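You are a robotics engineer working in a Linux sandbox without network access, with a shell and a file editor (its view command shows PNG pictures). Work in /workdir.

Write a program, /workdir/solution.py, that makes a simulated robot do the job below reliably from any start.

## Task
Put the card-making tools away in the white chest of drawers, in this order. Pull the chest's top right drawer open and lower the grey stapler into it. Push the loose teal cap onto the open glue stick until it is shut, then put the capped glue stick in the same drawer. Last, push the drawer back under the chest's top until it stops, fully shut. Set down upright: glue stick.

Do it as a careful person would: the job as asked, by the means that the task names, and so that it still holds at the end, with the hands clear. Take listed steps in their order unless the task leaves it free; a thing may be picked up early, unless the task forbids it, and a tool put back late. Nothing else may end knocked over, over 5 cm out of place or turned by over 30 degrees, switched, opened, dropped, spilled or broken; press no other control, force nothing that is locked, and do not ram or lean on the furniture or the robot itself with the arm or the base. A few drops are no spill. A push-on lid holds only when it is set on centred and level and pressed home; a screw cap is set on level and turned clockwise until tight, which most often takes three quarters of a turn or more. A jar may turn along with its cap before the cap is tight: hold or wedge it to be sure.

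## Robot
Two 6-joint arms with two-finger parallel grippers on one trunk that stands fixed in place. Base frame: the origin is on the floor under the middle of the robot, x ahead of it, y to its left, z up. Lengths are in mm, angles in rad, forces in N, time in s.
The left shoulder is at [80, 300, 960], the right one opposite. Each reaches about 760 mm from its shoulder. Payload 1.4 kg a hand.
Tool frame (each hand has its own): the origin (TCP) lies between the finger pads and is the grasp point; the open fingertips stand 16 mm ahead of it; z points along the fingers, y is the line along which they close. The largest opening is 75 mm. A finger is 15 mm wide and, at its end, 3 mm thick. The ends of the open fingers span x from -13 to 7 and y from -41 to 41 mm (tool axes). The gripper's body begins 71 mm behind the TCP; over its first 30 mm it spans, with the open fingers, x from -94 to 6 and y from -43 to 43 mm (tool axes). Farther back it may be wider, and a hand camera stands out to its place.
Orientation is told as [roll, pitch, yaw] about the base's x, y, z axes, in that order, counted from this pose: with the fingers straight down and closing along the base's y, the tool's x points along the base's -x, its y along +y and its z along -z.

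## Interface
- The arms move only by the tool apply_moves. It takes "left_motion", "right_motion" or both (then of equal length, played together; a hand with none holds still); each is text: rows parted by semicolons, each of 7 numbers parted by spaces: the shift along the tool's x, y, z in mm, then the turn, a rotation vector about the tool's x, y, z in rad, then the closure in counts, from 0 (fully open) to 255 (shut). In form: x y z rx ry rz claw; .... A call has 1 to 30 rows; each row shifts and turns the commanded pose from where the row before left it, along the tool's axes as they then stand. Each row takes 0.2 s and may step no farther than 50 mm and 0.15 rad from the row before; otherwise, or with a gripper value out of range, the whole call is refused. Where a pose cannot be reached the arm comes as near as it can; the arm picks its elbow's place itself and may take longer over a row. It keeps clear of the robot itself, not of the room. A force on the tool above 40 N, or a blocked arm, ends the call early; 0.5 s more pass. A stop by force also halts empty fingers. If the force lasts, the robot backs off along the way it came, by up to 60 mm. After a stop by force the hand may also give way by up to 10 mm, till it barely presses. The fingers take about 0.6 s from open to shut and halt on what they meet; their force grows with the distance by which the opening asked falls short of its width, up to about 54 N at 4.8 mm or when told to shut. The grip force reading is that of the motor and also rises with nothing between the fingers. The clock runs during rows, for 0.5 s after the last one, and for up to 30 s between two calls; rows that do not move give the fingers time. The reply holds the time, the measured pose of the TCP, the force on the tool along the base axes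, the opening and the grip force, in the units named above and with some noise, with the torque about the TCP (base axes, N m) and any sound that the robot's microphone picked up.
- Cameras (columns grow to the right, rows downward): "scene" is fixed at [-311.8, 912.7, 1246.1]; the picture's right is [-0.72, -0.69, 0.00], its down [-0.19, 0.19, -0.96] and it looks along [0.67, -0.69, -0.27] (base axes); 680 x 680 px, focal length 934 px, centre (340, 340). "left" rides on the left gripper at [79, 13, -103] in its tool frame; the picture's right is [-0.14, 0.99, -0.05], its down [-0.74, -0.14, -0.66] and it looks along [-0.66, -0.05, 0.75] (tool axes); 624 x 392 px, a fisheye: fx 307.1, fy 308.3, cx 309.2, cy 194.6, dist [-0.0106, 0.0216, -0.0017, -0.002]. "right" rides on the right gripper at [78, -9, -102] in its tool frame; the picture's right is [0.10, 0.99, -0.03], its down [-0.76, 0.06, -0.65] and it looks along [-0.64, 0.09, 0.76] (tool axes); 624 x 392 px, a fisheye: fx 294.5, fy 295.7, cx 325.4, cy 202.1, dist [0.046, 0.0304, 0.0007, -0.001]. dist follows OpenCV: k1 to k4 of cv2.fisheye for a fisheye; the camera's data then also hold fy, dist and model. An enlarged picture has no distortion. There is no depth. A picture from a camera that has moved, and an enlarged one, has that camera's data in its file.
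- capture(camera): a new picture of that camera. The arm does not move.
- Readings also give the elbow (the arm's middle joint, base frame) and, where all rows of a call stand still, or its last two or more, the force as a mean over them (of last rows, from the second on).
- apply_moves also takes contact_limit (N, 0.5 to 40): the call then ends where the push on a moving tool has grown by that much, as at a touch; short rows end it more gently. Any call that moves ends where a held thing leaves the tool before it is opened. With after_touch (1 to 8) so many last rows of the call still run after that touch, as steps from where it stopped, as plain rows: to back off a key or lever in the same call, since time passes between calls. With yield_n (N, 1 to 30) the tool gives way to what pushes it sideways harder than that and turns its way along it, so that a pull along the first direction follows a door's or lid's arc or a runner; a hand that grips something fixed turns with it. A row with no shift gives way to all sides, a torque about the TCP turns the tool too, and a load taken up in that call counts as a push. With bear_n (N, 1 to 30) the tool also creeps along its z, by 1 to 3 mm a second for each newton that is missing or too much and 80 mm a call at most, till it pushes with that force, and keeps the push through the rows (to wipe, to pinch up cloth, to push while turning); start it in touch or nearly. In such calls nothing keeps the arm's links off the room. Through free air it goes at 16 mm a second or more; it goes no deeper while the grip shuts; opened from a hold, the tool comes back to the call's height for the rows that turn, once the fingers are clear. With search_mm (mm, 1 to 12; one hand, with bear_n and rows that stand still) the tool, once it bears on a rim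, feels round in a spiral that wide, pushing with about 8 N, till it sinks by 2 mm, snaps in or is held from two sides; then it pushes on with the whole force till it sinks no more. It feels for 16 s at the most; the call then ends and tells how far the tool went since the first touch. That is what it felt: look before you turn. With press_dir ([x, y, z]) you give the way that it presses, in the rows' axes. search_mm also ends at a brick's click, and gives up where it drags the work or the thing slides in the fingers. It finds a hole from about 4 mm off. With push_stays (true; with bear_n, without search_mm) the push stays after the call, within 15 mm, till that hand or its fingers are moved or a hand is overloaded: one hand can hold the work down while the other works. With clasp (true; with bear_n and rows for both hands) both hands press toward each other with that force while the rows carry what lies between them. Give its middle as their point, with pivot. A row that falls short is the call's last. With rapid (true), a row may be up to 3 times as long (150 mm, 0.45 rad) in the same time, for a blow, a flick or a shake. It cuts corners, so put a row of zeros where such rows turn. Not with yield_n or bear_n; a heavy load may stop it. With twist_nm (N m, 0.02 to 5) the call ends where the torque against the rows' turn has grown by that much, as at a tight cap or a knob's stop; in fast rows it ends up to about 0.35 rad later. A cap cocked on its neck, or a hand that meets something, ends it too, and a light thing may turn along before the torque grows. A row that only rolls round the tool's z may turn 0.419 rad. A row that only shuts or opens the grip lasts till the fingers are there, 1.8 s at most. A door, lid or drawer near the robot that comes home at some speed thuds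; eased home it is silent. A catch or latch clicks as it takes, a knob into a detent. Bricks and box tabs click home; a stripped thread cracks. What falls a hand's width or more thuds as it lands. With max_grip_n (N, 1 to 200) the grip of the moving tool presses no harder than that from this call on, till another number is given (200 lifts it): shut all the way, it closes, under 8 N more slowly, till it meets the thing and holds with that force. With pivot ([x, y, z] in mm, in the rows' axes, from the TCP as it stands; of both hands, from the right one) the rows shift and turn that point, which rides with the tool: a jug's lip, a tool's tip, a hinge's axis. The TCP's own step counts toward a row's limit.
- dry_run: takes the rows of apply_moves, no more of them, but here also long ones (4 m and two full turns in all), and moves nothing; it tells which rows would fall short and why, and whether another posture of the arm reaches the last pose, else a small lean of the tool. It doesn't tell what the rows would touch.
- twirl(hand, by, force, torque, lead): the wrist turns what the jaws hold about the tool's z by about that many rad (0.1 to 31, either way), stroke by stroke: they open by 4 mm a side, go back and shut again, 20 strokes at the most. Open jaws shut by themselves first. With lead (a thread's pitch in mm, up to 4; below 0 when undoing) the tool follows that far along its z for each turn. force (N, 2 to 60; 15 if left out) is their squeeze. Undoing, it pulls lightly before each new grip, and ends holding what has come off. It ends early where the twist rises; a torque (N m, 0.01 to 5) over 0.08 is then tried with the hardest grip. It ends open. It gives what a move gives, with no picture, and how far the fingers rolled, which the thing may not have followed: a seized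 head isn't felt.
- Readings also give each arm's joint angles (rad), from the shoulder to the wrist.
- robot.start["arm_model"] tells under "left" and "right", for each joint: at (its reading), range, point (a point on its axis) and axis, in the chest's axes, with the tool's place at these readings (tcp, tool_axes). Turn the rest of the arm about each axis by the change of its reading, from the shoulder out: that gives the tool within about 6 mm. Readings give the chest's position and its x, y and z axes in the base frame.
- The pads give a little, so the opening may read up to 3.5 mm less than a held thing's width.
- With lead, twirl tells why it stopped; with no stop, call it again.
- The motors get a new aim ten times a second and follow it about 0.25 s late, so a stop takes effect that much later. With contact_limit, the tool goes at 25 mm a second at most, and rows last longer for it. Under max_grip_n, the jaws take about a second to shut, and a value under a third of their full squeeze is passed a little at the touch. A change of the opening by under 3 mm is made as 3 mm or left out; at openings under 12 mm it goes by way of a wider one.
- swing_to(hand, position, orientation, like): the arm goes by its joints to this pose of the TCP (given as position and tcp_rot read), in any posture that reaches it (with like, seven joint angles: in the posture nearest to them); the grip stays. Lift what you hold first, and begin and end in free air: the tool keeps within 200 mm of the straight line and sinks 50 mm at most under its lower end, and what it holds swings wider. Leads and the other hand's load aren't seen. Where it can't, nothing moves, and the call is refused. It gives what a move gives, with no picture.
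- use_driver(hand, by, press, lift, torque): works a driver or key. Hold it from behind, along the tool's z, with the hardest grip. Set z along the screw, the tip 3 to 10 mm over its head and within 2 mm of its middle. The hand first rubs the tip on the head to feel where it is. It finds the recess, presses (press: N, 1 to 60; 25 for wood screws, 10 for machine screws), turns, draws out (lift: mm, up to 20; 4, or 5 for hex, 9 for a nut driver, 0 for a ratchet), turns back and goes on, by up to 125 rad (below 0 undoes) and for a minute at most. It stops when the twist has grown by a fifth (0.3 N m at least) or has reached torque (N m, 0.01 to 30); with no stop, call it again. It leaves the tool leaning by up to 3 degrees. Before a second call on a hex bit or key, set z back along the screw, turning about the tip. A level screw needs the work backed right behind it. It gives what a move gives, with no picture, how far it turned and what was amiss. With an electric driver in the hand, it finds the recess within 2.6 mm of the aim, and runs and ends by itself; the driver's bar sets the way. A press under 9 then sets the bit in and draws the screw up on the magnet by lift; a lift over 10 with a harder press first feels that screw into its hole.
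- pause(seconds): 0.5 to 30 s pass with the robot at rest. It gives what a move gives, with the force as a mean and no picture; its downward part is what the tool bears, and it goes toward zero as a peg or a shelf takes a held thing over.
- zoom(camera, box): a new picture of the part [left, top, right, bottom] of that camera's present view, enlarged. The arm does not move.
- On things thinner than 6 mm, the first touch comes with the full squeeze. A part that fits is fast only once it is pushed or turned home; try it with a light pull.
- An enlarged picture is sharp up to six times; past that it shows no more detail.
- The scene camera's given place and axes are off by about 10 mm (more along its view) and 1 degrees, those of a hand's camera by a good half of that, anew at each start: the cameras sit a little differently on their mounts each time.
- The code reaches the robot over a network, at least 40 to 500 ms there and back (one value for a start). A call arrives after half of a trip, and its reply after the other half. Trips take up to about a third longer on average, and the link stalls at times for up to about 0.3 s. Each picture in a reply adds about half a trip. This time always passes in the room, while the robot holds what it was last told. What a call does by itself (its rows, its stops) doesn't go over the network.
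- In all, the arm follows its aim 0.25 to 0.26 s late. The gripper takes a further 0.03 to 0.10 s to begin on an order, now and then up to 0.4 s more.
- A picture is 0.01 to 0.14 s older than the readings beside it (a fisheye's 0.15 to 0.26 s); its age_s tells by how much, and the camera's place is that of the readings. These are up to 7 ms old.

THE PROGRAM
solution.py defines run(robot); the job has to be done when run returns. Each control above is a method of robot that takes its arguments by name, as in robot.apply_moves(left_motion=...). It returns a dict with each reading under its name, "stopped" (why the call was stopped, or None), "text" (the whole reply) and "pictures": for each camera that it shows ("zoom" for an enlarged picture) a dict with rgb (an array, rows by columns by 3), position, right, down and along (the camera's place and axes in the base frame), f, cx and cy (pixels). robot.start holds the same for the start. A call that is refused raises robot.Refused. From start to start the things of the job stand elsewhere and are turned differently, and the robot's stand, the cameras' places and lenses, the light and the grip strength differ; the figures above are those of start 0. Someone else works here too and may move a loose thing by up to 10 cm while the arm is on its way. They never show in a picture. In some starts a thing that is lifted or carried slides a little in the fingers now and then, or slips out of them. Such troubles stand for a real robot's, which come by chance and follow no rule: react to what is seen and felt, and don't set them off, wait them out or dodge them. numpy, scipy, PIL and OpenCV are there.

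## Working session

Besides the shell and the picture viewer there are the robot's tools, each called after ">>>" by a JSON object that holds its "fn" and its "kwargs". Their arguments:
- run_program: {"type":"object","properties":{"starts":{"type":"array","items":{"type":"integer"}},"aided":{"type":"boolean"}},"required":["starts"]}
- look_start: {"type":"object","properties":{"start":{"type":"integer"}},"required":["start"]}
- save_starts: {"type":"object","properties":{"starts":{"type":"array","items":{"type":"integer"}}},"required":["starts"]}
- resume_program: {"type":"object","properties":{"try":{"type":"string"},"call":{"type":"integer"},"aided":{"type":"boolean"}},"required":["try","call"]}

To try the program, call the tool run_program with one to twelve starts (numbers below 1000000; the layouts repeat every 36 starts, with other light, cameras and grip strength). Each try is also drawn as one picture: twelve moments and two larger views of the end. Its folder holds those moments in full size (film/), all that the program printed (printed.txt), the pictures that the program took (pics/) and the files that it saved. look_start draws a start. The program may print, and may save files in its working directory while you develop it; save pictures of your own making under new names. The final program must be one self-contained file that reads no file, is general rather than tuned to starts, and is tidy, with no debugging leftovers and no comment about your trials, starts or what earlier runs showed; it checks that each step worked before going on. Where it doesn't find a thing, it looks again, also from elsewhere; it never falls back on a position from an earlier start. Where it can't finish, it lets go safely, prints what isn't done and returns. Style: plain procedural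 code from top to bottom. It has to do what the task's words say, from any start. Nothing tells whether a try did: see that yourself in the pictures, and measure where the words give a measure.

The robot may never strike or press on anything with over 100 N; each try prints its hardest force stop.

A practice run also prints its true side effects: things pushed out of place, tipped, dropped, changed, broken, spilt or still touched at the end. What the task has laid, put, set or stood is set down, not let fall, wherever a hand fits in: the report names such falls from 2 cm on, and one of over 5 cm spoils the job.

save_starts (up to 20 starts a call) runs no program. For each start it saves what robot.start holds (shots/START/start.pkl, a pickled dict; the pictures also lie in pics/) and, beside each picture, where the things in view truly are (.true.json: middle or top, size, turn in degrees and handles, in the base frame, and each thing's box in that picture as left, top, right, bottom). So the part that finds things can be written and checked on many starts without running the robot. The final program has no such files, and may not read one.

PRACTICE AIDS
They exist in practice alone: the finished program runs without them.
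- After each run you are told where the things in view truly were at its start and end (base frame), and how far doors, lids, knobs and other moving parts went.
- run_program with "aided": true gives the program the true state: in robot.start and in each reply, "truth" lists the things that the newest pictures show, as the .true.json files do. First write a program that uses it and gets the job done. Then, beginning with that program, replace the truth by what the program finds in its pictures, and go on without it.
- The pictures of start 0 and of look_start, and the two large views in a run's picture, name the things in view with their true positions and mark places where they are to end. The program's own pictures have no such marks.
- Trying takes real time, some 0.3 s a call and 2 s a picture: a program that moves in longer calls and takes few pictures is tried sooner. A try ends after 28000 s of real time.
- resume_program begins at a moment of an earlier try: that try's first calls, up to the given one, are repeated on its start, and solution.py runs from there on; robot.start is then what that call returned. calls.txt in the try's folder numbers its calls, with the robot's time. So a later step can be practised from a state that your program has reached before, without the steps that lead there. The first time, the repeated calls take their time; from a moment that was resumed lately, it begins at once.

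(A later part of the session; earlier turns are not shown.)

View /workdir/sheet_a.png

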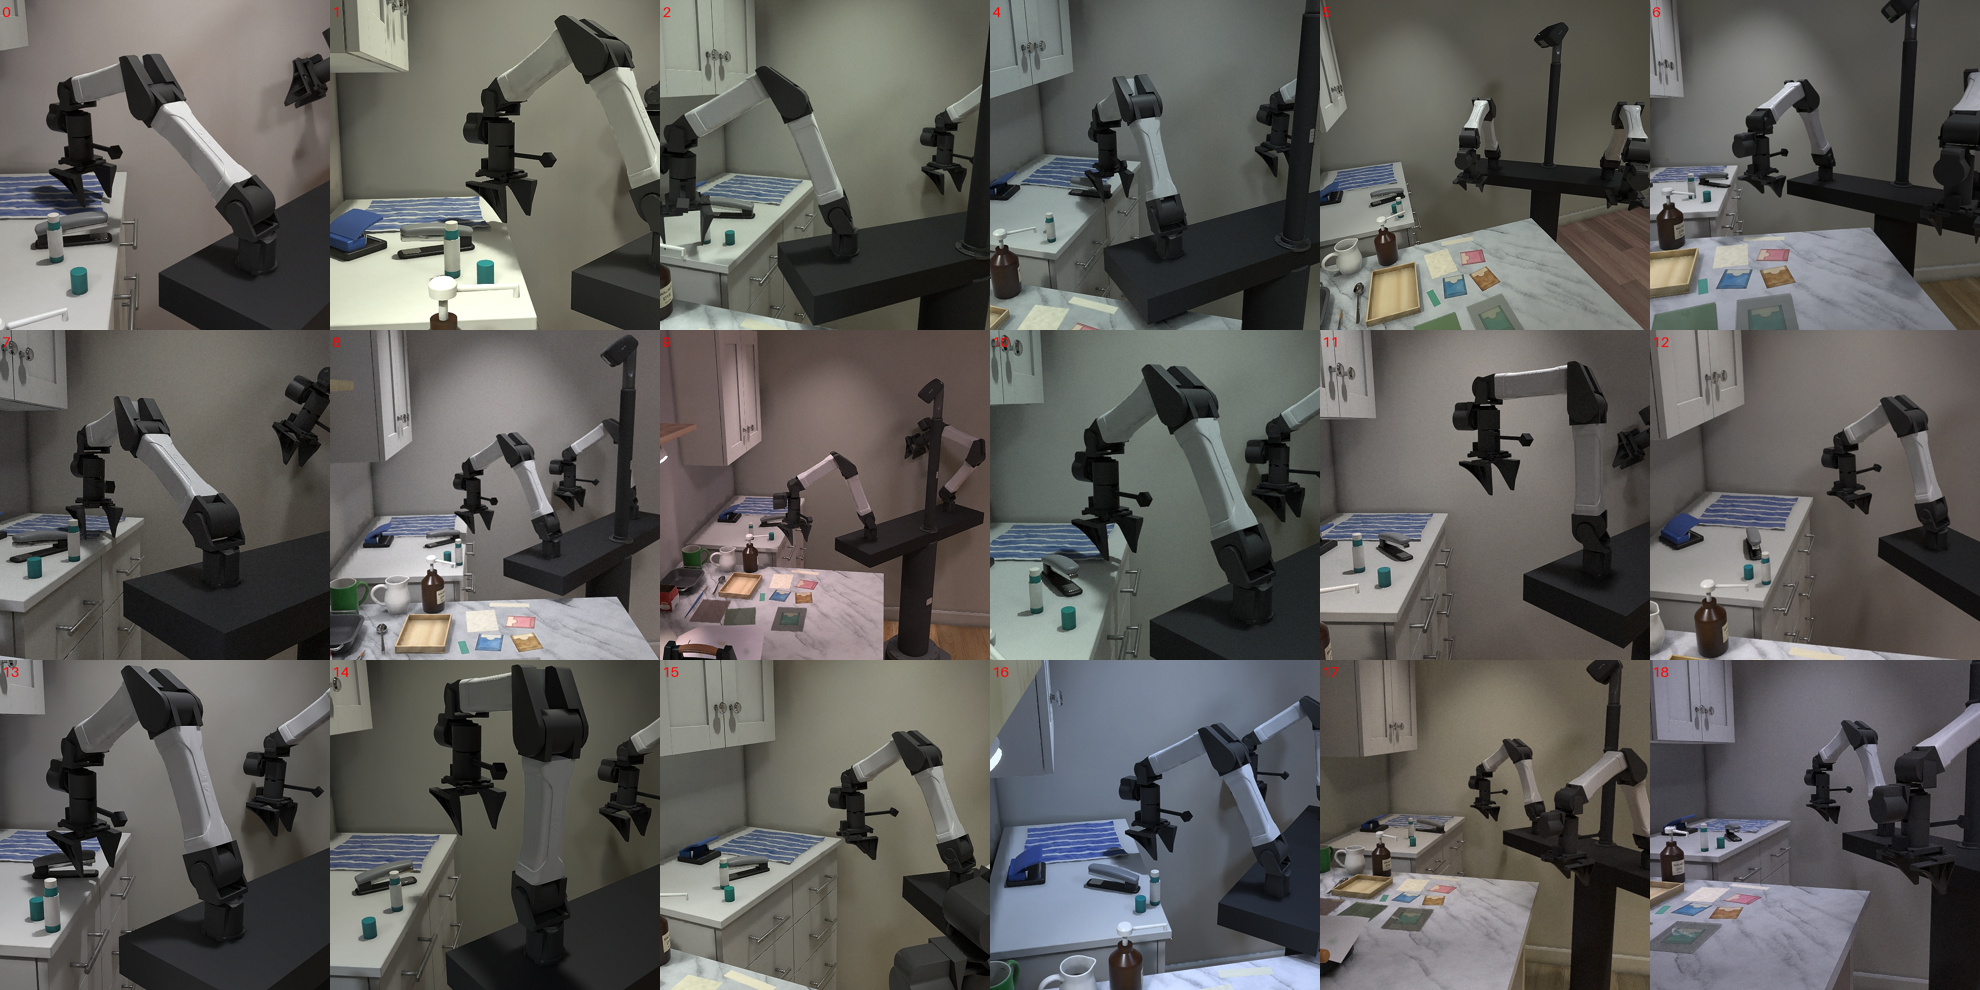

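View /workdir/sheet_b.png

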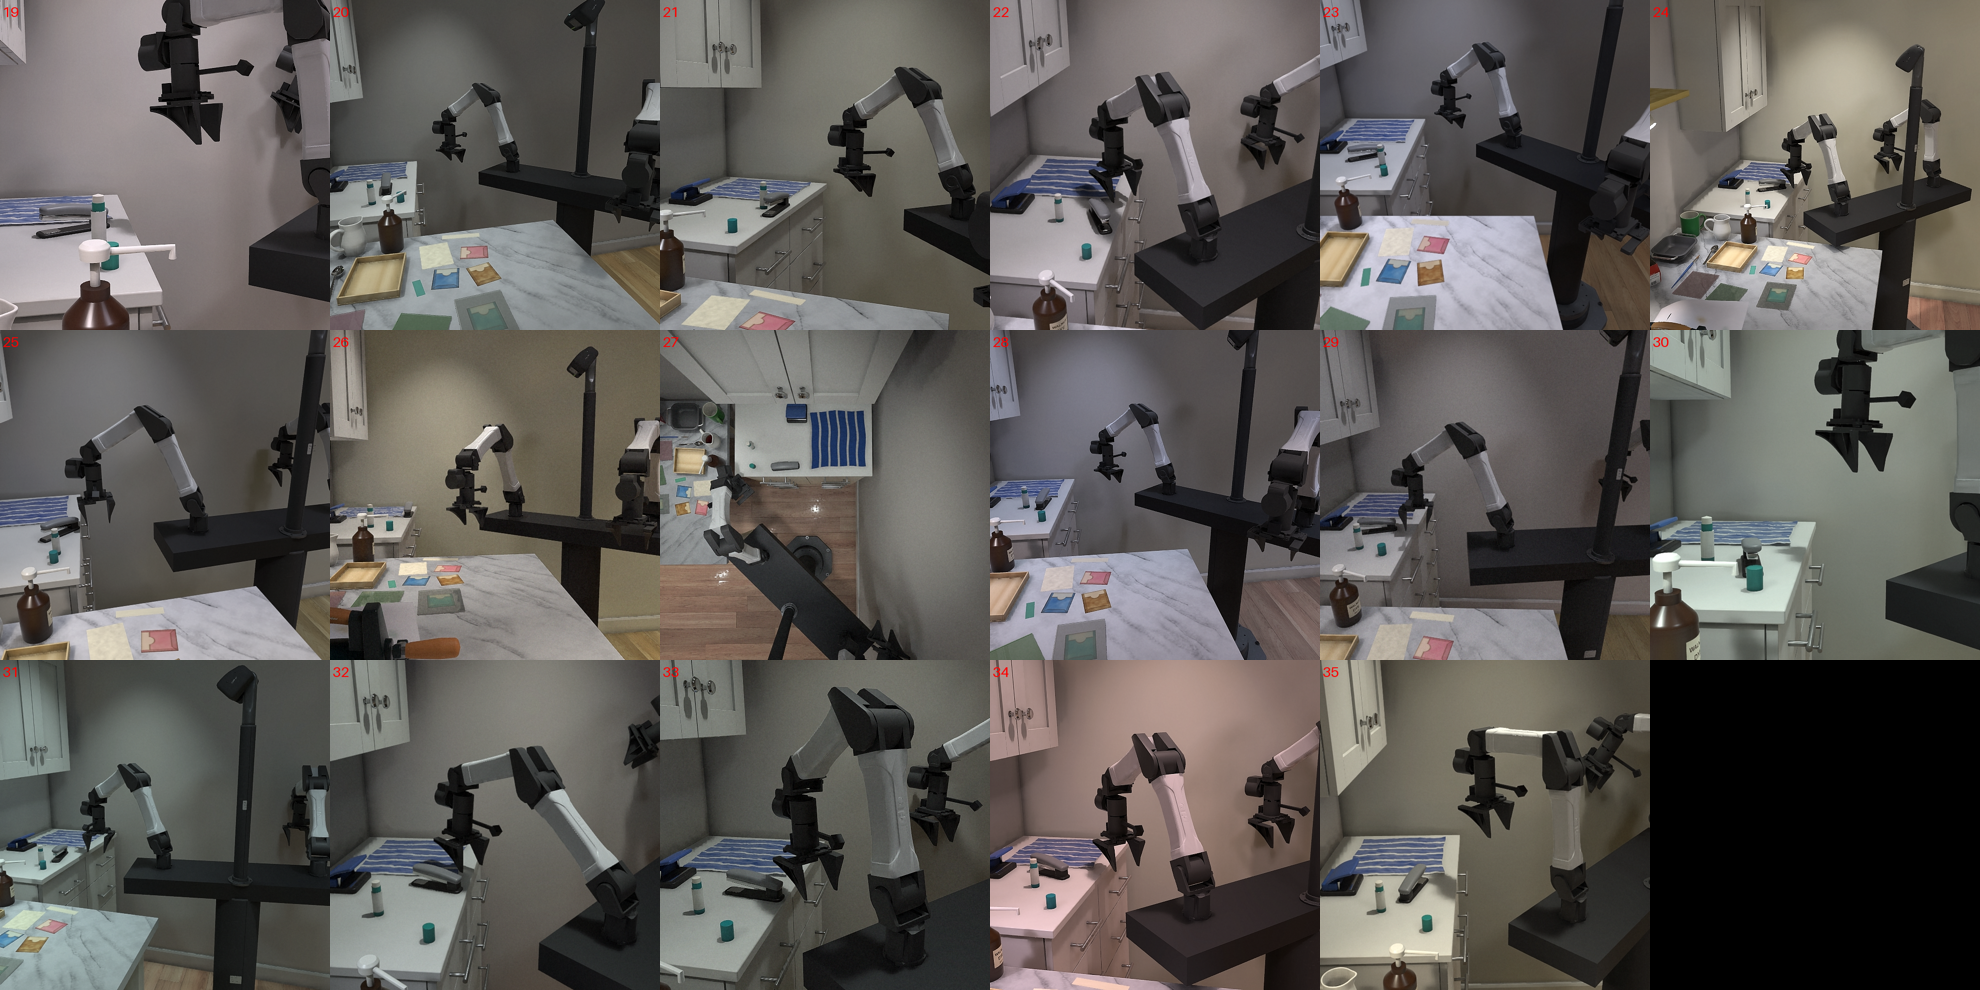

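```bash
cd /workdir; python3 -c "
from PIL import Image
Image.open('shots/27/pics/000_scene.png').resize((1360,1360),Image.LANCZOS).save('v.png')"; cat shots/27/pics/000_scene.true.json
```

```text
{"time_s": 0.0, "things": [{"name": "top right craft chest drawer", "centre": [747.0, 429.0, 722.0], "handles": [[617.0, 299.0, 738.0]], "moves": "slides", "axis": [-0.71, -0.7, 0.0], "now": 0.0, "shut_open": [0.0, 333.0], "box": [302, 302, 422, 317]}, {"name": "stapler", "centre": [478.0, 550.0, 861.0], "size": [150.0, 38.0, 32.0], "yaw": -41.0, "tilt": 0, "foot_top_z": [845.0, 877.0], "box": [230, 273, 288, 291]}, {"name": "glue stick", "centre": [429.0, 750.0, 888.0], "size": [24.0, 24.0, 87.0], "yaw": 35.0, "tilt": 0, "foot_top_z": [845.0, 932.0], "box": [177, 230, 196, 246]}, {"name": "paper offcut", "centre": [77.0, 678.0, 785.0], "corners": [[116.0, 726.0, 785.0], [23.0, 650.0, 785.0], [38.0, 631.0, 785.0], [132.0, 706.0, 785.0]], "top_z": 785.0, "own_corners": [[38.0, 631.0, 785.0], [132.0, 706.0, 785.0], [116.0, 726.0, 785.0], [23.0, 650.0, 785.0]], "lies_open": 1.0}, {"name": "glue stick cap", "centre": [358.0, 674.0, 862.0], "size": [25.0, 25.0, 34.0], "yaw": -82.0, "tilt": 0, "foot_top_z": [845.0, 879.0], "box": [184, 275, 198, 286]}, {"name": "dye pump", "centre": [220.0, 833.0, 939.0], "handles": [[232.0, 839.0, 951.0]], "moves": "slides", "axis": [0.0, 0.0, -1.0], "now": -0.0, "shut_open": [0.0, 13.0], "box": [80, 257, 103, 298]}, {"name": "walnut dye bottle", "centre": [232.0, 839.0, 846.0], "size": [68.0, 68.0, 122.0], "yaw": -66.0, "tilt": 0, "foot_top_z": [785.0, 907.0], "box": [95, 256, 136, 286]}, {"name": "card blank", "centre": [74.0, 802.0, 785.0], "corners": [[147.0, 794.0, 785.0], [57.0, 874.0, 785.0], [1.0, 810.0, 785.0], [91.0, 731.0, 785.0]], "top_z":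 785.0, "own_corners": [[1.0, 810.0, 785.0], [91.0, 731.0, 785.0], [147.0, 794.0, 785.0], [57.0, 874.0, 785.0]], "lies_open": 1.0, "box": [69, 309, 109, 343]}, {"name": "tea bag pocket", "centre": [-15.0, 735.0, 785.0], "corners": [[-1.0, 785.0, 785.0], [-66.0, 739.0, 785.0], [-29.0, 685.0, 785.0], [37.0, 731.0, 785.0]], "top_z": 785.0, "own_corners": [[-29.0, 685.0, 785.0], [37.0, 731.0, 785.0], [-1.0, 785.0, 785.0], [-66.0, 739.0, 785.0]], "lies_open": 1.0, "box": [72, 350, 101, 383]}, {"name": "stapler arm", "centre": [479.0, 549.0, 886.0], "handles": [[448.0, 576.0, 901.0]], "moves": "turns", "axis": [-0.66, -0.76, 0.0], "pivot": [523.0, 512.0, 869.0], "now": -0.0, "shut_open": [0.0, 9.0], "box": [228, 271, 286, 287]}, {"name": "tea bag pocket", "centre": [-21.0, 870.0, 785.0], "corners": [[-19.0, 921.0, 785.0], [-71.0, 882.0, 785.0], [-24.0, 818.0, 785.0], [29.0, 857.0, 785.0]], "top_z": 785.0, "own_corners": [[-71.0, 882.0, 785.0], [-24.0, 818.0, 785.0], [29.0, 857.0, 785.0], [-19.0, 921.0, 785.0]], "lies_open": 1.0, "box": [33, 320, 66, 347]}, {"name": "top left craft chest drawer", "centre": [495.0, 683.0, 722.0], "handles": [[364.0, 553.0, 738.0]], "moves": "slides", "axis": [-0.71, -0.7, 0.0], "now": 0.0, "shut_open": [0.0, 333.0], "box": [178, 303, 301, 318]}, {"name": "tea jug", "centre": [299.0, 955.0, 835.0], "size": [115.0, 75.0, 100.0], "yaw": 87.0, "tilt": 0, "foot_top_z": [785.0, 885.0], "handles": [[303.0, 1008.0, 848.0]], "box": [81, 203, 126, 244]}, {"name": "tea bag pocket", "centre": [-92.0, 806.0, 785.0], "corners": [[-41.0, 812.0, 785.0], [-107.0, 856.0, 785.0], [-144.0, 800.0, 785.0], [-77.0, 757.0, 785.0]], "top_z": 785.0, "own_corners": [[-144.0, 800.0, 785.0], [-77.0, 757.0, 785.0], [-41.0, 812.0, 785.0], [-107.0, 856.0, 785.0]], "lies_open":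 1.0, "box": [30, 354, 64, 383]}, {"name": "wooden tray", "centre": [128.0, 961.0, 797.0], "size": [164.0, 139.0, 24.0], "yaw": -48.0, "tilt": 0, "foot_top_z": [785.0, 808.0], "box": [27, 242, 96, 298]}, {"name": "paper offcut", "centre": [12.0, 931.0, 785.0], "corners": [[43.0, 923.0, 785.0], [-7.0, 956.0, 785.0], [-18.0, 939.0, 785.0], [32.0, 906.0, 785.0]], "top_z": 785.0, "own_corners": [[-18.0, 939.0, 785.0], [32.0, 906.0, 785.0], [43.0, 923.0, 785.0], [-7.0, 956.0, 785.0]], "lies_open": 1.0, "box": [31, 303, 54, 315]}]}
```

View /workdir/v.png

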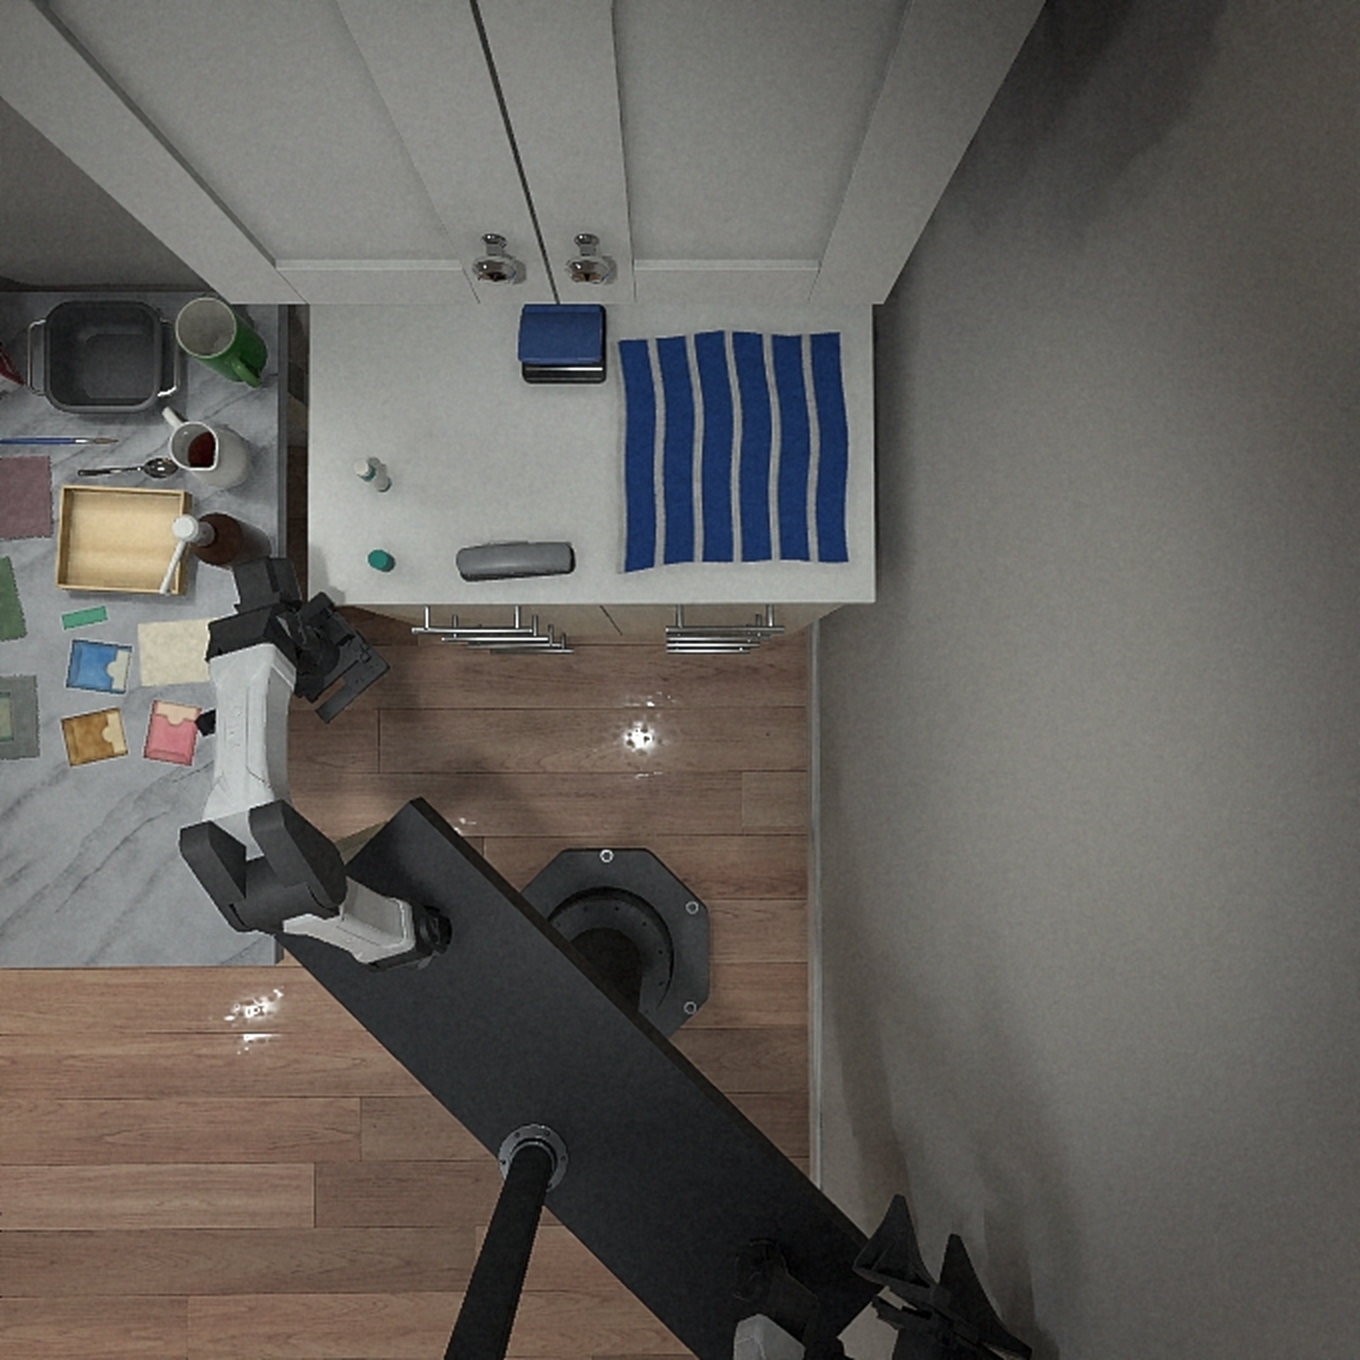

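View /workdir/sheet_l.png

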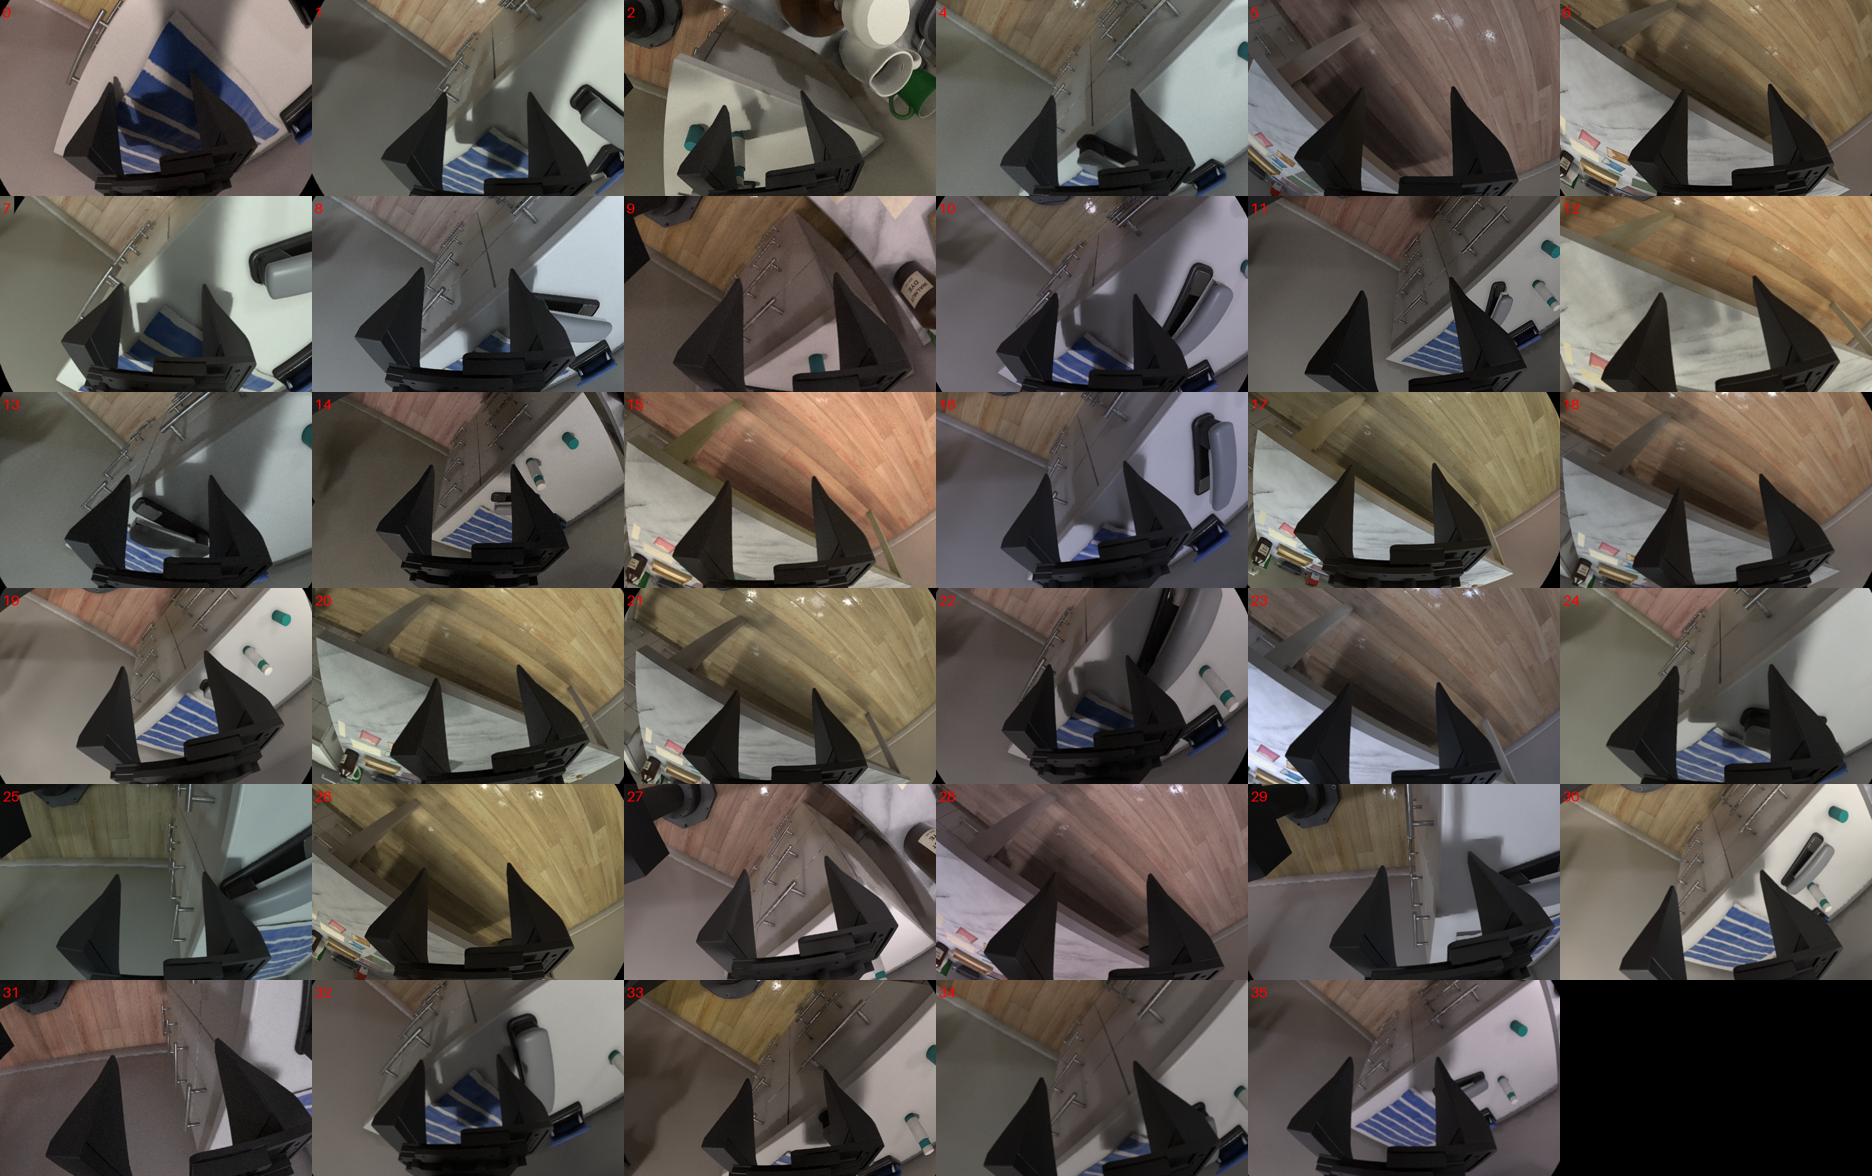

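```bash
mkdir -p /workdir/dev; cd /workdir; cat > dev/kin.py <<'E'
import numpy as np
from scipy.spatial.transform import Rotation as Rot
from scipy.optimize import least_squares
DOWN=np.diag([-1.,1.,-1.])
def rv(v): return Rot.from_rotvec(v).as_matrix()
def rpy(r): return Rot.from_euler('xyz',r).as_matrix()@DOWN
def fk(m,q,c=np.array([0,0,960.]),pts=False):
    R=np.eye(3);t=np.zeros(3);P=[];A=[]
    for a,p,q0,qi in zip(m['axis'],m['point'],m['at'],q):
        a=np.array(a);p=np.array(p)
        P.append(R@p+t+c);A.append(R@a)
        r=rv(a*(qi-q0)); t=t+R@(p-r@p); R=R@r
    p=R@np.array(m['tcp'])+t+c; R=R@np.array(m['tool_axes']).T
    return (p,R,np.array(P),np.array(A)) if pts else (p,R)
def ik(m,p,R,q0):
    rng=np.array(m['range']);q=np.array(q0,float)
    for it in range(60):
        pp,RR,P,A=fk(m,q,pts=True)
        e=np.r_[p-pp,200*Rot.from_matrix(R@RR.T).as_rotvec()]
        if np.linalg.norm(e)<.05:break
        J=np.c_[np.cross(A,pp-P),200*A].T
        d=J.T@np.linalg.solve(J@J.T+25*np.eye(6),e)
        d*=min(1,.4/np.abs(d).max())
        q=np.clip(q+d,rng[:,0],rng[:,1])
    return q,np.linalg.norm(e)
E
cat > dev/t1.py <<'E'
import pickle,sys
sys.path.insert(0,'dev')
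from kin import *
np.set_printoptions(precision=2,suppress=True,linewidth=150)
s=pickle.load(open('shots/1/start.pkl','rb'));m=s['arm_model']['left']
p,R,P,A=fk(m,[0,0,0,np.pi/2,0,np.pi/2,0],pts=True);print(p,R,P,A,sep='\n')
for tilt in (0,.3,.6):
  print('tilt',tilt)
  for z in (660,700,740,860,900,950,1000,1050,1100,1150):
    ok=[r for r in range(60,760,10) if ik(m,np.array([60+r,300,z]),rpy([0,-tilt,0]),m['at'])[1]<1]
    print(z,ok and (min(ok),max(ok)))
E
python3 dev/t1.py
```

```text
[ 565.25  300.02 1239.97]
[[ 0.  0.  1.]
 [ 0.  1.  0.]
 [-1.  0.  0.]]
[[  60.    300.    919.1 ]
 [  80.    299.99  960.  ]
 [  80.    299.99  960.  ]
 [  80.05  300.   1223.99]
 [ 325.02  299.95 1283.99]
 [ 398.99  300.03 1323.46]
 [ 434.32  299.97 1284.  ]]
[[ 0.  0. -1.]
 [-0.  1.  0.]
 [ 0.  0.  0.]
 [-0.  1.  0.]
 [-0.  1.  0.]
 [-0. -0.  1.]
 [-1. -0. -0.]]
tilt 0
660 (60, 490)
700 (60, 490)
740 (60, 490)
860 (60, 470)
900 (60, 450)
950 (60, 410)
1000 (90, 350)
1050 []
1100 []
1150 []
tilt 0.3
660 (120, 560)
700 (140, 560)
740 (140, 560)
860 (60, 540)
900 (60, 530)
950 (60, 510)
1000 (60, 470)
1050 (110, 420)
1100 (230, 310)
1150 []
tilt 0.6
660 (200, 630)
700 (200, 630)
740 (210, 630)
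860 (80, 620)
900 (60, 610)
950 (60, 590)
1000 (60, 560)
1050 (70, 530)
1100 (110, 480)
1150 (170, 420)
```

>>> {"fn": "save_starts", "kwargs": {"starts": [36,37,39,41,72,75,48,51]}}

```text
shots/36: start.pkl, pics/000_scene.true.json, pics/000_right.true.json, pics/000_left.true.json
shots/37: start.pkl, pics/000_scene.true.json, pics/000_right.true.json, pics/000_left.true.json
shots/39: start.pkl, pics/000_scene.true.json, pics/000_right.true.json, pics/000_left.true.json
shots/41: start.pkl, pics/000_scene.true.json, pics/000_right.true.json, pics/000_left.true.json
shots/72: start.pkl, pics/000_scene.true.json, pics/000_right.true.json, pics/000_left.true.json
shots/75: start.pkl, pics/000_scene.true.json, pics/000_right.true.json, pics/000_left.true.json
shots/48: start.pkl, pics/000_scene.true.json, pics/000_right.true.json, pics/000_left.true.json
shots/51: start.pkl, pics/000_scene.true.json, pics/000_right.true.json, pics/000_left.true.json
```

```bash
cd /workdir; cat > dev/tab2.py <<'E'
import pickle,json,glob,os,numpy as np
def truth(i):
    T={}
    for f in glob.glob(f'shots/{i}/pics/*.true.json'):
        for t in json.load(open(f))['things']: T[t['name']]=t
    return T
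if __name__=='__main__':
  for i in sorted([int(x) for x in os.listdir('shots')],key=lambda i:(i%36,i)):
    try: s=pickle.load(open(f'shots/{i}/start.pkl','rb'))
    except: continue
    T=truth(i);d=T['top right craft chest drawer']
    h=np.array(d['handles'][0]);a=np.array(d['axis']);u=np.cross([0,0,1],a)
    b=np.array([60,300*np.sign(h[1]),0])
    def f(p):
        p=np.array(p);return '(u%4d v%4d r%3d az%4d)'%((p-h)@u,(p-h)@a,np.linalg.norm((p-b)[:2]),np.degrees(np.arctan2(*(p-b)[1::-1])))
    g=lambda n: f(T[n]['centre']) if n in T else '-'
    print(i,'ax',int(np.degrees(np.arctan2(-a[1],-a[0]))),'h',f(h)[13:],'base',f(b)[:12],'st',g('stapler'),int(T['stapler']['yaw']),'gl',g('glue stick'),int(T['glue stick']['size'][2]),'cap',g('glue stick cap'),T['stapler']['foot_top_z'][0]-h[2])
E
python3 dev/tab2.py
```

```text
0 ax 46 h r454 az -15) base (u-399 v 214 st (u-262 v-113 r356 az  23) 55 gl (u-332 v-134 r356 az  35) 93 cap (u-434 v -79 r297 az  52) 106.0
36 ax 46 h r454 az -15) base (u-399 v 214 st (u-262 v-113 r356 az  23) 55 gl (u-332 v-134 r356 az  35) 93 cap (u-434 v -79 r297 az  52) 106.0
72 ax 46 h r454 az -15) base (u-399 v 214 st (u-262 v-113 r356 az  23) 55 gl (u-332 v-134 r356 az  35) 93 cap (u-434 v -79 r297 az  52) 106.0
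1 ax 48 h r494 az -16) base (u-447 v 209 st (u-276 v-178 r424 az  24) -115 gl (u-397 v-146 r359 az  40) 97 cap (u-438 v -93 r302 az  46) 107.0
37 ax 48 h r494 az -16) base (u-447 v 209 st (u-276 v-178 r424 az  24) -115 gl (u-397 v-146 r359 az  40) 97 cap (u-438 v -93 r302 az  46) 107.0
2 ax 51 h r494 az -12) base (u-441 v 218 st (u-281 v-168 r419 az  29) -114 gl (u-459 v-137 r357 az  54) 85 cap (u-446 v -76 r296 az  52) 106.0
39 ax 50 h r529 az   5) base (u-373 v 376 st (u-247 v-122 r513 az  36) -143 gl (u-317 v-101 r480 az  43) 85 cap (u-443 v -89 r471 az  58) 107.0
75 ax 50 h r529 az   5) base (u-373 v 376 st (u-247 v-122 r513 az  36) -143 gl (u-317 v-101 r480 az  43) 85 cap (u-443 v -89 r471 az  58) 107.0
4 ax 46 h r579 az -16) base (u-512 v 266 st (u-177 v -87 r488 az   2) -134 gl (u-492 v -65 r333 az  42) 84 cap (u-440 v -95 r369 az  34) 106.0
5 ax -51 h r491 az -72) base (u-170 v 463 st (u-331 v-115 r598 az -36) 143 gl (u-492 v -72 r621 az -20) 87 cap (u-445 v -91 r616 az -25) 107.0
41 ax -51 h r491 az -72) base (u-170 v 463 st (u-331 v-115 r598 az -36) 143 gl (u-492 v -72 r621 az -20) 87 cap (u-445 v -91 r616 az -25) 107.0
6 ax -45 h r450 az -77) base (u-239 v 380 st (u-233 v -84 r466 az -46) -78 gl (u-402 v-133 r540 az -27) 92 cap (u-446 v -74 r501 az -20) 107.0
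7 ax 39 h r524 az -17) base (u-440 v 285 st (u-300 v-133 r441 az  21) -76 gl (u-324 v -41 r347 az  20) 93 cap (u-439 v -69 r355 az  39) 107.0
8 ax 44 h r521 az -13) base (u-442 v 273 st (u-236 v-111 r437 az  16) -102 gl (u-459 v -42 r317 az  47) 92 cap (u-429 v -83 r358 az  42) 107.0
9 ax 44 h r554 az  -1) base (u-396 v 390 st (u-273 v-106 r509 az  30) 61 gl (u-464 v-173 r565 az  51) 86 cap (u-455 v -77 r469 az  51) 107.0
10 ax 43 h r499 az -19) base (u-443 v 225 st (u-269 v-133 r400 az  17) -10 gl (u-395 v-146 r375 az  36) 83 cap (u-449 v -75 r301 az  44) 107.0
11 ax 46 h r546 az   1) base (u-382 v 388 st (u-242 v-114 r523 az  30) -1 gl (u-363 v-165 r555 az  44) 96 cap (u-435 v -82 r475 az  52) 107.0
12 ax -39 h r452 az -67) base (u-214 v 395 st (u-285 v-124 r527 az -31) -107 gl (u-468 v -39 r506 az  -9) 87 cap - 107.0
48 ax -39 h r452 az -67) base (u-214 v 395 st (u-285 v-124 r527 az -31) -107 gl (u-468 v -39 r506 az  -9) 87 cap - 107.0
13 ax 38 h r561 az -25) base (u-506 v 247 st (u-223 v-105 r451 az   0) 51 gl (u-492 v -43 r289 az  36) 94 cap (u-450 v -85 r336 az  29) 106.0
14 ax 48 h r582 az -15) base (u-527 v 255 st (u-237 v-125 r475 az  11) 82 gl (u-350 v -61 r360 az  19) 92 cap (u-456 v -81 r341 az  36) 107.0
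15 ax -41 h r486 az -60) base (u-155 v 460 st (u-274 v-140 r612 az -30) -159 gl (u-384 v-135 r638 az -20) 89 cap - 106.0
51 ax -41 h r486 az -60) base (u-155 v 460 st (u-274 v-140 r612 az -30) -159 gl (u-384 v-135 r638 az -20) 89 cap - 106.0
16 ax 43 h r533 az -15) base (u-460 v 273 st (u-324 v-133 r427 az  24) -166 gl (u-429 v -41 r315 az  37) 94 cap (u-453 v -81 r353 az  42) 107.0
17 ax -44 h r434 az -65) base (u-155 v 404 st (u-190 v -93 r500 az -40) 124 gl (u-326 v-134 r567 az -27) 91 cap - 107.0
18 ax -42 h r489 az -65) base (u-185 v 452 st (u-267 v-108 r567 az -34) -95 gl (u-492 v-102 r635 az -14) 93 cap - 107.0
19 ax 43 h r518 az -11) base (u-424 v 301 st (u-217 v-145 r490 az  18) -112 gl (u-334 v-100 r410 az  30) 95 cap (u-446 v -87 r388 az  46) 106.0
20 ax -41 h r479 az -67) base (u-207 v 431 st (u-288 v-140 r577 az -33) 52 gl (u-441 v-176 r651 az -20) 94 cap - 107.0
21 ax -39 h r509 az -60) base (u-183 v 476 st (u-240 v -54 r533 az -33) -129 gl (u-227 v-102 r580 az -35) 85 cap - 107.0
22 ax 45 h r484 az -18) base (u-434 v 211 st (u-274 v -80 r334 az  16) -18 gl (u-284 v-195 r434 az  25) 85 cap (u-449 v -74 r286 az  48) 107.0
23 ax -45 h r466 az -70) base (u-196 v 425 st (u-300 v-187 r619 az -36) 161 gl (u-371 v-104 r555 az -27) 90 cap - 107.0
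24 ax 43 h r533 az -17) base (u-466 v 256 st (u-224 v-136 r462 az  12) -104 gl (u-442 v-188 r446 az  40) 87 cap (u-441 v -92 r350 az  39) 107.0
25 ax 87 h r515 az  43) base (u-358 v 370 st (u-258 v -89 r471 az  75) -52 gl (u-400 v -92 r464 az  92) 84 cap (u-447 v -96 r475 az  98) 106.0
26 ax -50 h r507 az -76) base (u-221 v 457 st (u -94 v -42 r515 az -64) 40 gl (u-367 v-167 r641 az -37) 95 cap (u-437 v -81 r579 az -28) 106.0
27 ax 44 h r557 az   0) base (u-390 v 394 st (u-275 v -77 r487 az  30) -41 gl (u-451 v-182 r581 az  50) 87 cap (u-447 v -78 r478 az  51) 107.0
28 ax -44 h r503 az -66) base (u-190 v 464 st (u-243 v-107 r576 az -39) 42 gl (u-275 v-173 r645 az -36) 95 cap - 107.0
29 ax 83 h r500 az  34) base (u-376 v 327 st (u-266 v-170 r511 az  70) -80 gl (u-395 v-185 r514 az  85) 97 cap (u-431 v -91 r424 az  90) 107.0
30 ax 41 h r516 az -14) base (u-428 v 288 st (u-327 v-119 r420 az  27) -35 gl (u-299 v-211 r516 az  26) 94 cap (u-457 v -86 r376 az  45) 107.0
31 ax 83 h r519 az  43) base (u-330 v 398 st (u-294 v -99 r501 az  78) 7 gl (u-401 v-124 r529 az  90) 89 cap (u-443 v -87 r500 az  96) 106.0
32 ax 38 h r535 az -14) base (u-433 v 317 st (u-210 v-113 r483 az  11) -158 gl (u-359 v-216 r538 az  31) 87 cap (u-452 v -73 r390 az  41) 107.0
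33 ax 43 h r538 az -19) base (u-483 v 242 st (u-270 v-105 r405 az  11) -145 gl (u-372 v-191 r445 az  28) 83 cap (u-459 v -84 r326 az  39) 107.0
34 ax 46 h r546 az -10) base (u-458 v 295 st (u-207 v-182 r541 az  18) -156 gl (u-307 v-180 r501 az  28) 86 cap (u-429 v -78 r376 az  41) 107.0
35 ax 42 h r512 az -15) base (u-430 v 277 st (u-244 v-146 r463 az  18) 115 gl (u-351 v-221 r505 az  33) 91 cap (u-443 v -88 r367 az  44) 107.0
```

```bash
cd /workdir; cat > dev/base0.py <<'E'
import pickle
np.set_printoptions(precision=1,suppress=True,linewidth=150)
class H: pass
def begin(robot,side):
    h=H();h.robot=robot;h.side=side;h.last=robot.start;h.m=robot.start.get('arm_model',{}).get(side)
    h.p,h.R=pose(h);h.claw=0;h.log=[('start',robot.start)];return h
def pose(h): return np.array(h.last[h.side+'_position']),rpy(h.last[h.side+'_tcp_rot'])
def rows_to(h,p,R,step=30,turn=.12,claw=None):
    if claw is not None:h.claw=claw
    w=Rot.from_matrix(h.R.T@R).as_rotvec()
    n=int(max(1,np.ceil(np.linalg.norm(p-h.p)/step),np.ceil(np.linalg.norm(w)/turn)))
    return [np.r_[(h.R@rv(w*i/n)).T@(p-h.p)/n,w/n,h.claw] for i in range(n)]
def go(h,p,R,step=30,claw=None,tag='',still=0,**k):
    p=np.array(p,float)
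    rows=rows_to(h,p,R,step,claw=claw)+[np.r_[np.zeros(6),h.claw]]*still
    for i in range(0,len(rows),30):
        t=';'.join(' '.join('%.5f'%x for x in r[:6])+' %d'%r[6] for r in rows[i:i+30])
        h.last=h.robot.apply_moves(**{h.side+'_motion':t},**k)
        if h.last['stopped']:break
    h.p,h.R=p,R
    a,b=pose(h)
    print(tag,'t',h.last['t'],'cmd',p,'err',a-p,np.degrees(Rot.from_matrix(b@R.T).as_rotvec()),'F',h.last[h.side+'_ft_force'],'w',h.last[h.side+'_grip_width'],h.last['stopped'],list(h.last['pictures']))
    return h.last
def snap(h,tag,cam=None,box=None):
    cam=cam or h.side
    r=h.robot.capture(camera=cam) if box is None else h.robot.zoom(camera=cam,box=[int(b) for b in box])
    h.log.append((tag,r));return r
def ori(az,tilt,spin=0): return rv([0,0,az])@rv([0,-tilt,0])@DOWN@rv([0,0,spin])
E
cat > dev/e1.py <<'E'
def run(robot):
    h=begin(robot,'left')
    print(robot.start['truth'] if 'truth' in robot.start else None)
    for i in range(3): go(h,h.p,h.R)
    print(h.last['text']); print(h.last.keys())
    go(h,[330,300,1000],h.R)
    go(h,h.p,h.R)
    r=snap(h,'z1','scene',[220,440,360,600]);print(r['text'],{k:(v if k!='rgb' else v.shape) for k,v in r['pictures']['zoom'].items()})
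    snap(h,'z2','scene',[130,400,310,580])
    snap(h,'z3','scene',[300,120,580,400])
    for az in (-.3,.1,.5,.9):
      for r_,z,tilt in ((250,1000,0),(330,1020,.3),(400,990,.1)):
        go(h,[60+r_*np.cos(az),300+r_*np.sin(az),z],ori(az,tilt),still=2)
        r=snap(h,'v')
    print(r['text'])
    go(h,[60+280*np.cos(.75),300+280*np.sin(.75),960],ori(.75,.3),still=2)
    r=snap(h,'v')
    r=snap(h,'z','left',[200,50,430,300]);print(r['text'],{k:(v if k!='rgb' else v.shape) for k,v in r['pictures']['zoom'].items()})
    r=snap(h,'z','left',[0,0,624,392]);print({k:(v if k!='rgb' else v.shape) for k,v in r['pictures']['zoom'].items()})
    go(h,h.p,h.R,claw=255,still=2)
    r=snap(h,'v')
    r=snap(h,'z','left',[200,50,430,300])
    pickle.dump(h.log,open('log.pkl','wb'))
E
cat dev/kin.py dev/base0.py dev/e1.py > solution.py
```

```text
(no output)
```

>>> {"fn": "run_program", "kwargs": {"starts": [1], "aided": true}}

```text
start 1: the program ran to its end; ended at 42 s after 39 calls; force stops 0; side effects: none; picture: runs/005_start1/film.png
truly, at the start (base frame, mm): top right craft chest drawer middle [657.0, 298.0, 710.0], slid to 0.0 (shut 0.0, open 333.0); stapler middle [445.0, 478.0, 848.0], turned -115.0 degrees; glue stick middle [333.0, 534.0, 880.0], turned -63.0 degrees; stapler arm middle [444.0, 477.0, 873.0], turned to -0.0 degrees (shut 0.0, open 9.0); glue stick cap middle [267.0, 521.0, 851.0], turned -17.0 degrees; top left craft chest drawer middle [390.0, 536.0, 710.0], slid to 0.0 (shut 0.0, open 333.0); dish cloth middle [687.0, 329.0, 833.0], its own corners [[466.0, 307.0, 833.0], [702.0, 116.0, 834.0], [898.0, 348.0, 833.0], [663.0, 539.0, 835.0]], 100% lying open; hole punch lever middle [581.0, 573.0, 886.0],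 turned to -0.0 degrees (shut 0.0, open 16.0); hole punch middle [580.0, 583.0, 850.0], turned 6.0 degrees; second left craft chest drawer middle [390.0, 536.0, 536.0], slid to 0.0 (shut 0.0, open 333.0); second right craft chest drawer middle [657.0, 298.0, 536.0], slid to 0.0 (shut 0.0, open 333.0)
truly, at the end (base frame, mm): top right craft chest drawer middle [657.0, 298.0, 710.0], slid to 0.0 (shut 0.0, open 333.0); stapler middle [445.0, 478.0, 848.0], turned -115.0 degrees; glue stick middle [333.0, 534.0, 880.0], turned -63.0 degrees; glue stick cap middle [267.0, 521.0, 851.0], turned -17.0 degrees; stapler arm middle [444.0, 477.0, 873.0], turned to -0.0 degrees (shut 0.0, open 9.0); top left craft chest drawer middle [390.0, 536.0, 710.0], slid to 0.0 (shut 0.0, open 333.0); hole punch lever middle [581.0, 573.0, 886.0], turned to -0.0 degrees (shut 0.0, open 16.0); dye pump middle [130.0, 702.0, 926.0], slid to -0.0 (shut 0.0, open 13.0); hole punch middle [580.0, 583.0, 850.0], turned 6.0 degrees; walnut dye bottle middle [139.0, 712.0, 833.0], turned -42.0 degrees; dish cloth middle [687.0, 329.0, 833.0], its own corners [[466.0, 307.0, 833.0], [702.0, 116.0, 834.0], [898.0, 348.0, 833.0], [663.0, 539.0, 835.0]], 100% lying open
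truly, parts that move: top right craft chest drawer slides from 0 (shut) to 333 (open) mm: 0 at the start, 0 to 0 on the way, 0 at the end; stapler arm turns from 0 (shut) to 9 (open) degrees: -0 at the start, -0 to -0 on the way, -0 at the end; top left craft chest drawer slides from 0 (shut) to 333 (open) mm: 0 at the start, 0 to 0 on the way, 0 at the end; hole punch lever turns from 0 (shut) to 16 (open) degrees: -0 at the start, -0 to -0 on the way, -0 at the end; second left craft chest drawer slides from 0 (shut) to 333 (open) mm: 0 at the start, 0 to 0 on the way, 0 at the end; second right craft chest drawer slides from 0 (shut) to 333 (open) mm: 0 at the start, 0 to 0 on the way, 0 at the end; dye pump slides from 0 (shut) to 13 (open) mm: -0 at the start, -0 to -0 on the way, -0 at the end
 of its own {'position': array([-241.4, 1000.1, 1139.5]), 'right': array([-0.7, -0.7,  0. ]), 'down': array([-0.1,  0.1, -1. ]), 'along': array([ 0.7, -0.7, -0.2]), 'f': 3970.1, 'cx': 552.5, 'cy': -425.0, 'age_s': 0.097, 'rgb': (680, 680, 3)}
 t 9.3 cmd [ 298.8  226.1 1000. ] err [ 0.9  0.2 -1.8] [-0.1  0.3 -0.1] F [3.4, 0.1, 1.8] w 75.0 None []
 t 11.7 cmd [ 375.3  202.5 1020. ] err [-2.6  1.1 -1. ] [-0.1  0.1 -0.1] F [-0.3, 1.4, 0.0] w 75.0 None []
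 t 14.1 cmd [442.1 181.8 990. ] err [-1.5  1.6  2.3] [-0.3 -0.5 -0. ] F [-6.8, 1.7, -2.5] w 75.0 None []
 t 17.3 cmd [ 308.8  325.  1000. ] err [ 1.   1.4 -1.6] [0.1 0.  0.3] F [3.6, 0.2, 1.5] w 75.0 None []
 t 19.6 cmd [ 388.4  332.9 1020. ] err [-3.   0.2  0.8] [ 0.2  0.3 -0. ] F [-4.3, -0.2, -4.0] w 75.0 None []
 t 22.0 cmd [458.  339.9 990. ] err [0.2 1.  3.7] [ 0.2 -0.6  0. ] F [-6.0, -0.6, -2.3] w 75.0 None []
 t 25.1 cmd [ 279.4  419.9 1000. ] err [2.9 2.5 0.3] [ 0.2  0.1 -0.1] F [2.9, 0.9, -0.1] w 75.0 None []
 t 27.4 cmd [ 349.6  458.2 1020. ] err [-2.3 -0.4  0. ] [ 0.   0.2 -0.1] F [-2.0, -1.4, -0.9] w 75.0 None []
 t 29.6 cmd [411.  491.8 990. ] err [-31.9 -17.9  21.7] [-1.8  3.1 -0.2] F [1.9, 1.7, 2.0] w 75.0 stopped in row 5 (left hand): the arm was blocked (forearm on something outside); the commanded pose is now the measured one []
 t 31.2 cmd [ 215.4  495.8 1000. ] err [163.8 -21.7  11.7] [  1.4  -1.8 -23.1] F [0.7, 0.5, 1.6] w 75.0 None []
 t 33.0 cmd [ 265.1  558.5 1020. ] err [113.5 -84.3  -7.7] [ -9.9  11.7 -23.3] F [3.2, 1.3, 1.5] w 75.0 stopped in row 3 (left hand): the arm was blocked (forearm on something outside); the commanded pose is now the measured one []
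 t 34.5 cmd [308.6 613.3 990. ] err [  69.8 -138.9   22.2] [ -2.5   2.8 -23.3] F [-1.4, -1.1, -0.1] w 75.0 None []
taken
 t 37.2 cmd [264.9 490.9 960. ] err [  25.8 -111.6   29.3] [ -2.5   3.1 -23.4] F [2.0, 1.4, 2.1] w 75.0 None []
2.22 times; it has an f, cx and cy of its own {'position': array([ 186.6,  350.2, 1071.5]), 'right': array([-0.2,  1. , -0.1]), 'down': array([0.6, 0.2, 0.7]), 'along': array([ 0.7,  0.1, -0.7]), 'f': 670.9, 'cx': 340.0, 'cy': 369.7, 'age_s': 0.222, 'rgb': (624, 624, 3)}
{'position': array([ 186.6,  350.2, 1071.5]), 'right': array([-0.2,  1. , -0.1]), 'down': array([0.6, 0.2, 0.7]), 'along': array([ 0.7,  0.1, -0.7]), 'f': 145.5, 'cx': 311.8, 'cy': 311.8, 'age_s': 0.237, 'rgb': (624, 624, 3)}
 t 40.5 cmd [264.9 490.9 960. ] err [  26.  -112.    29.1] [ -2.5   3.  -23.1] F [2.4, 1.2, 1.0] w 0.0 None []
```

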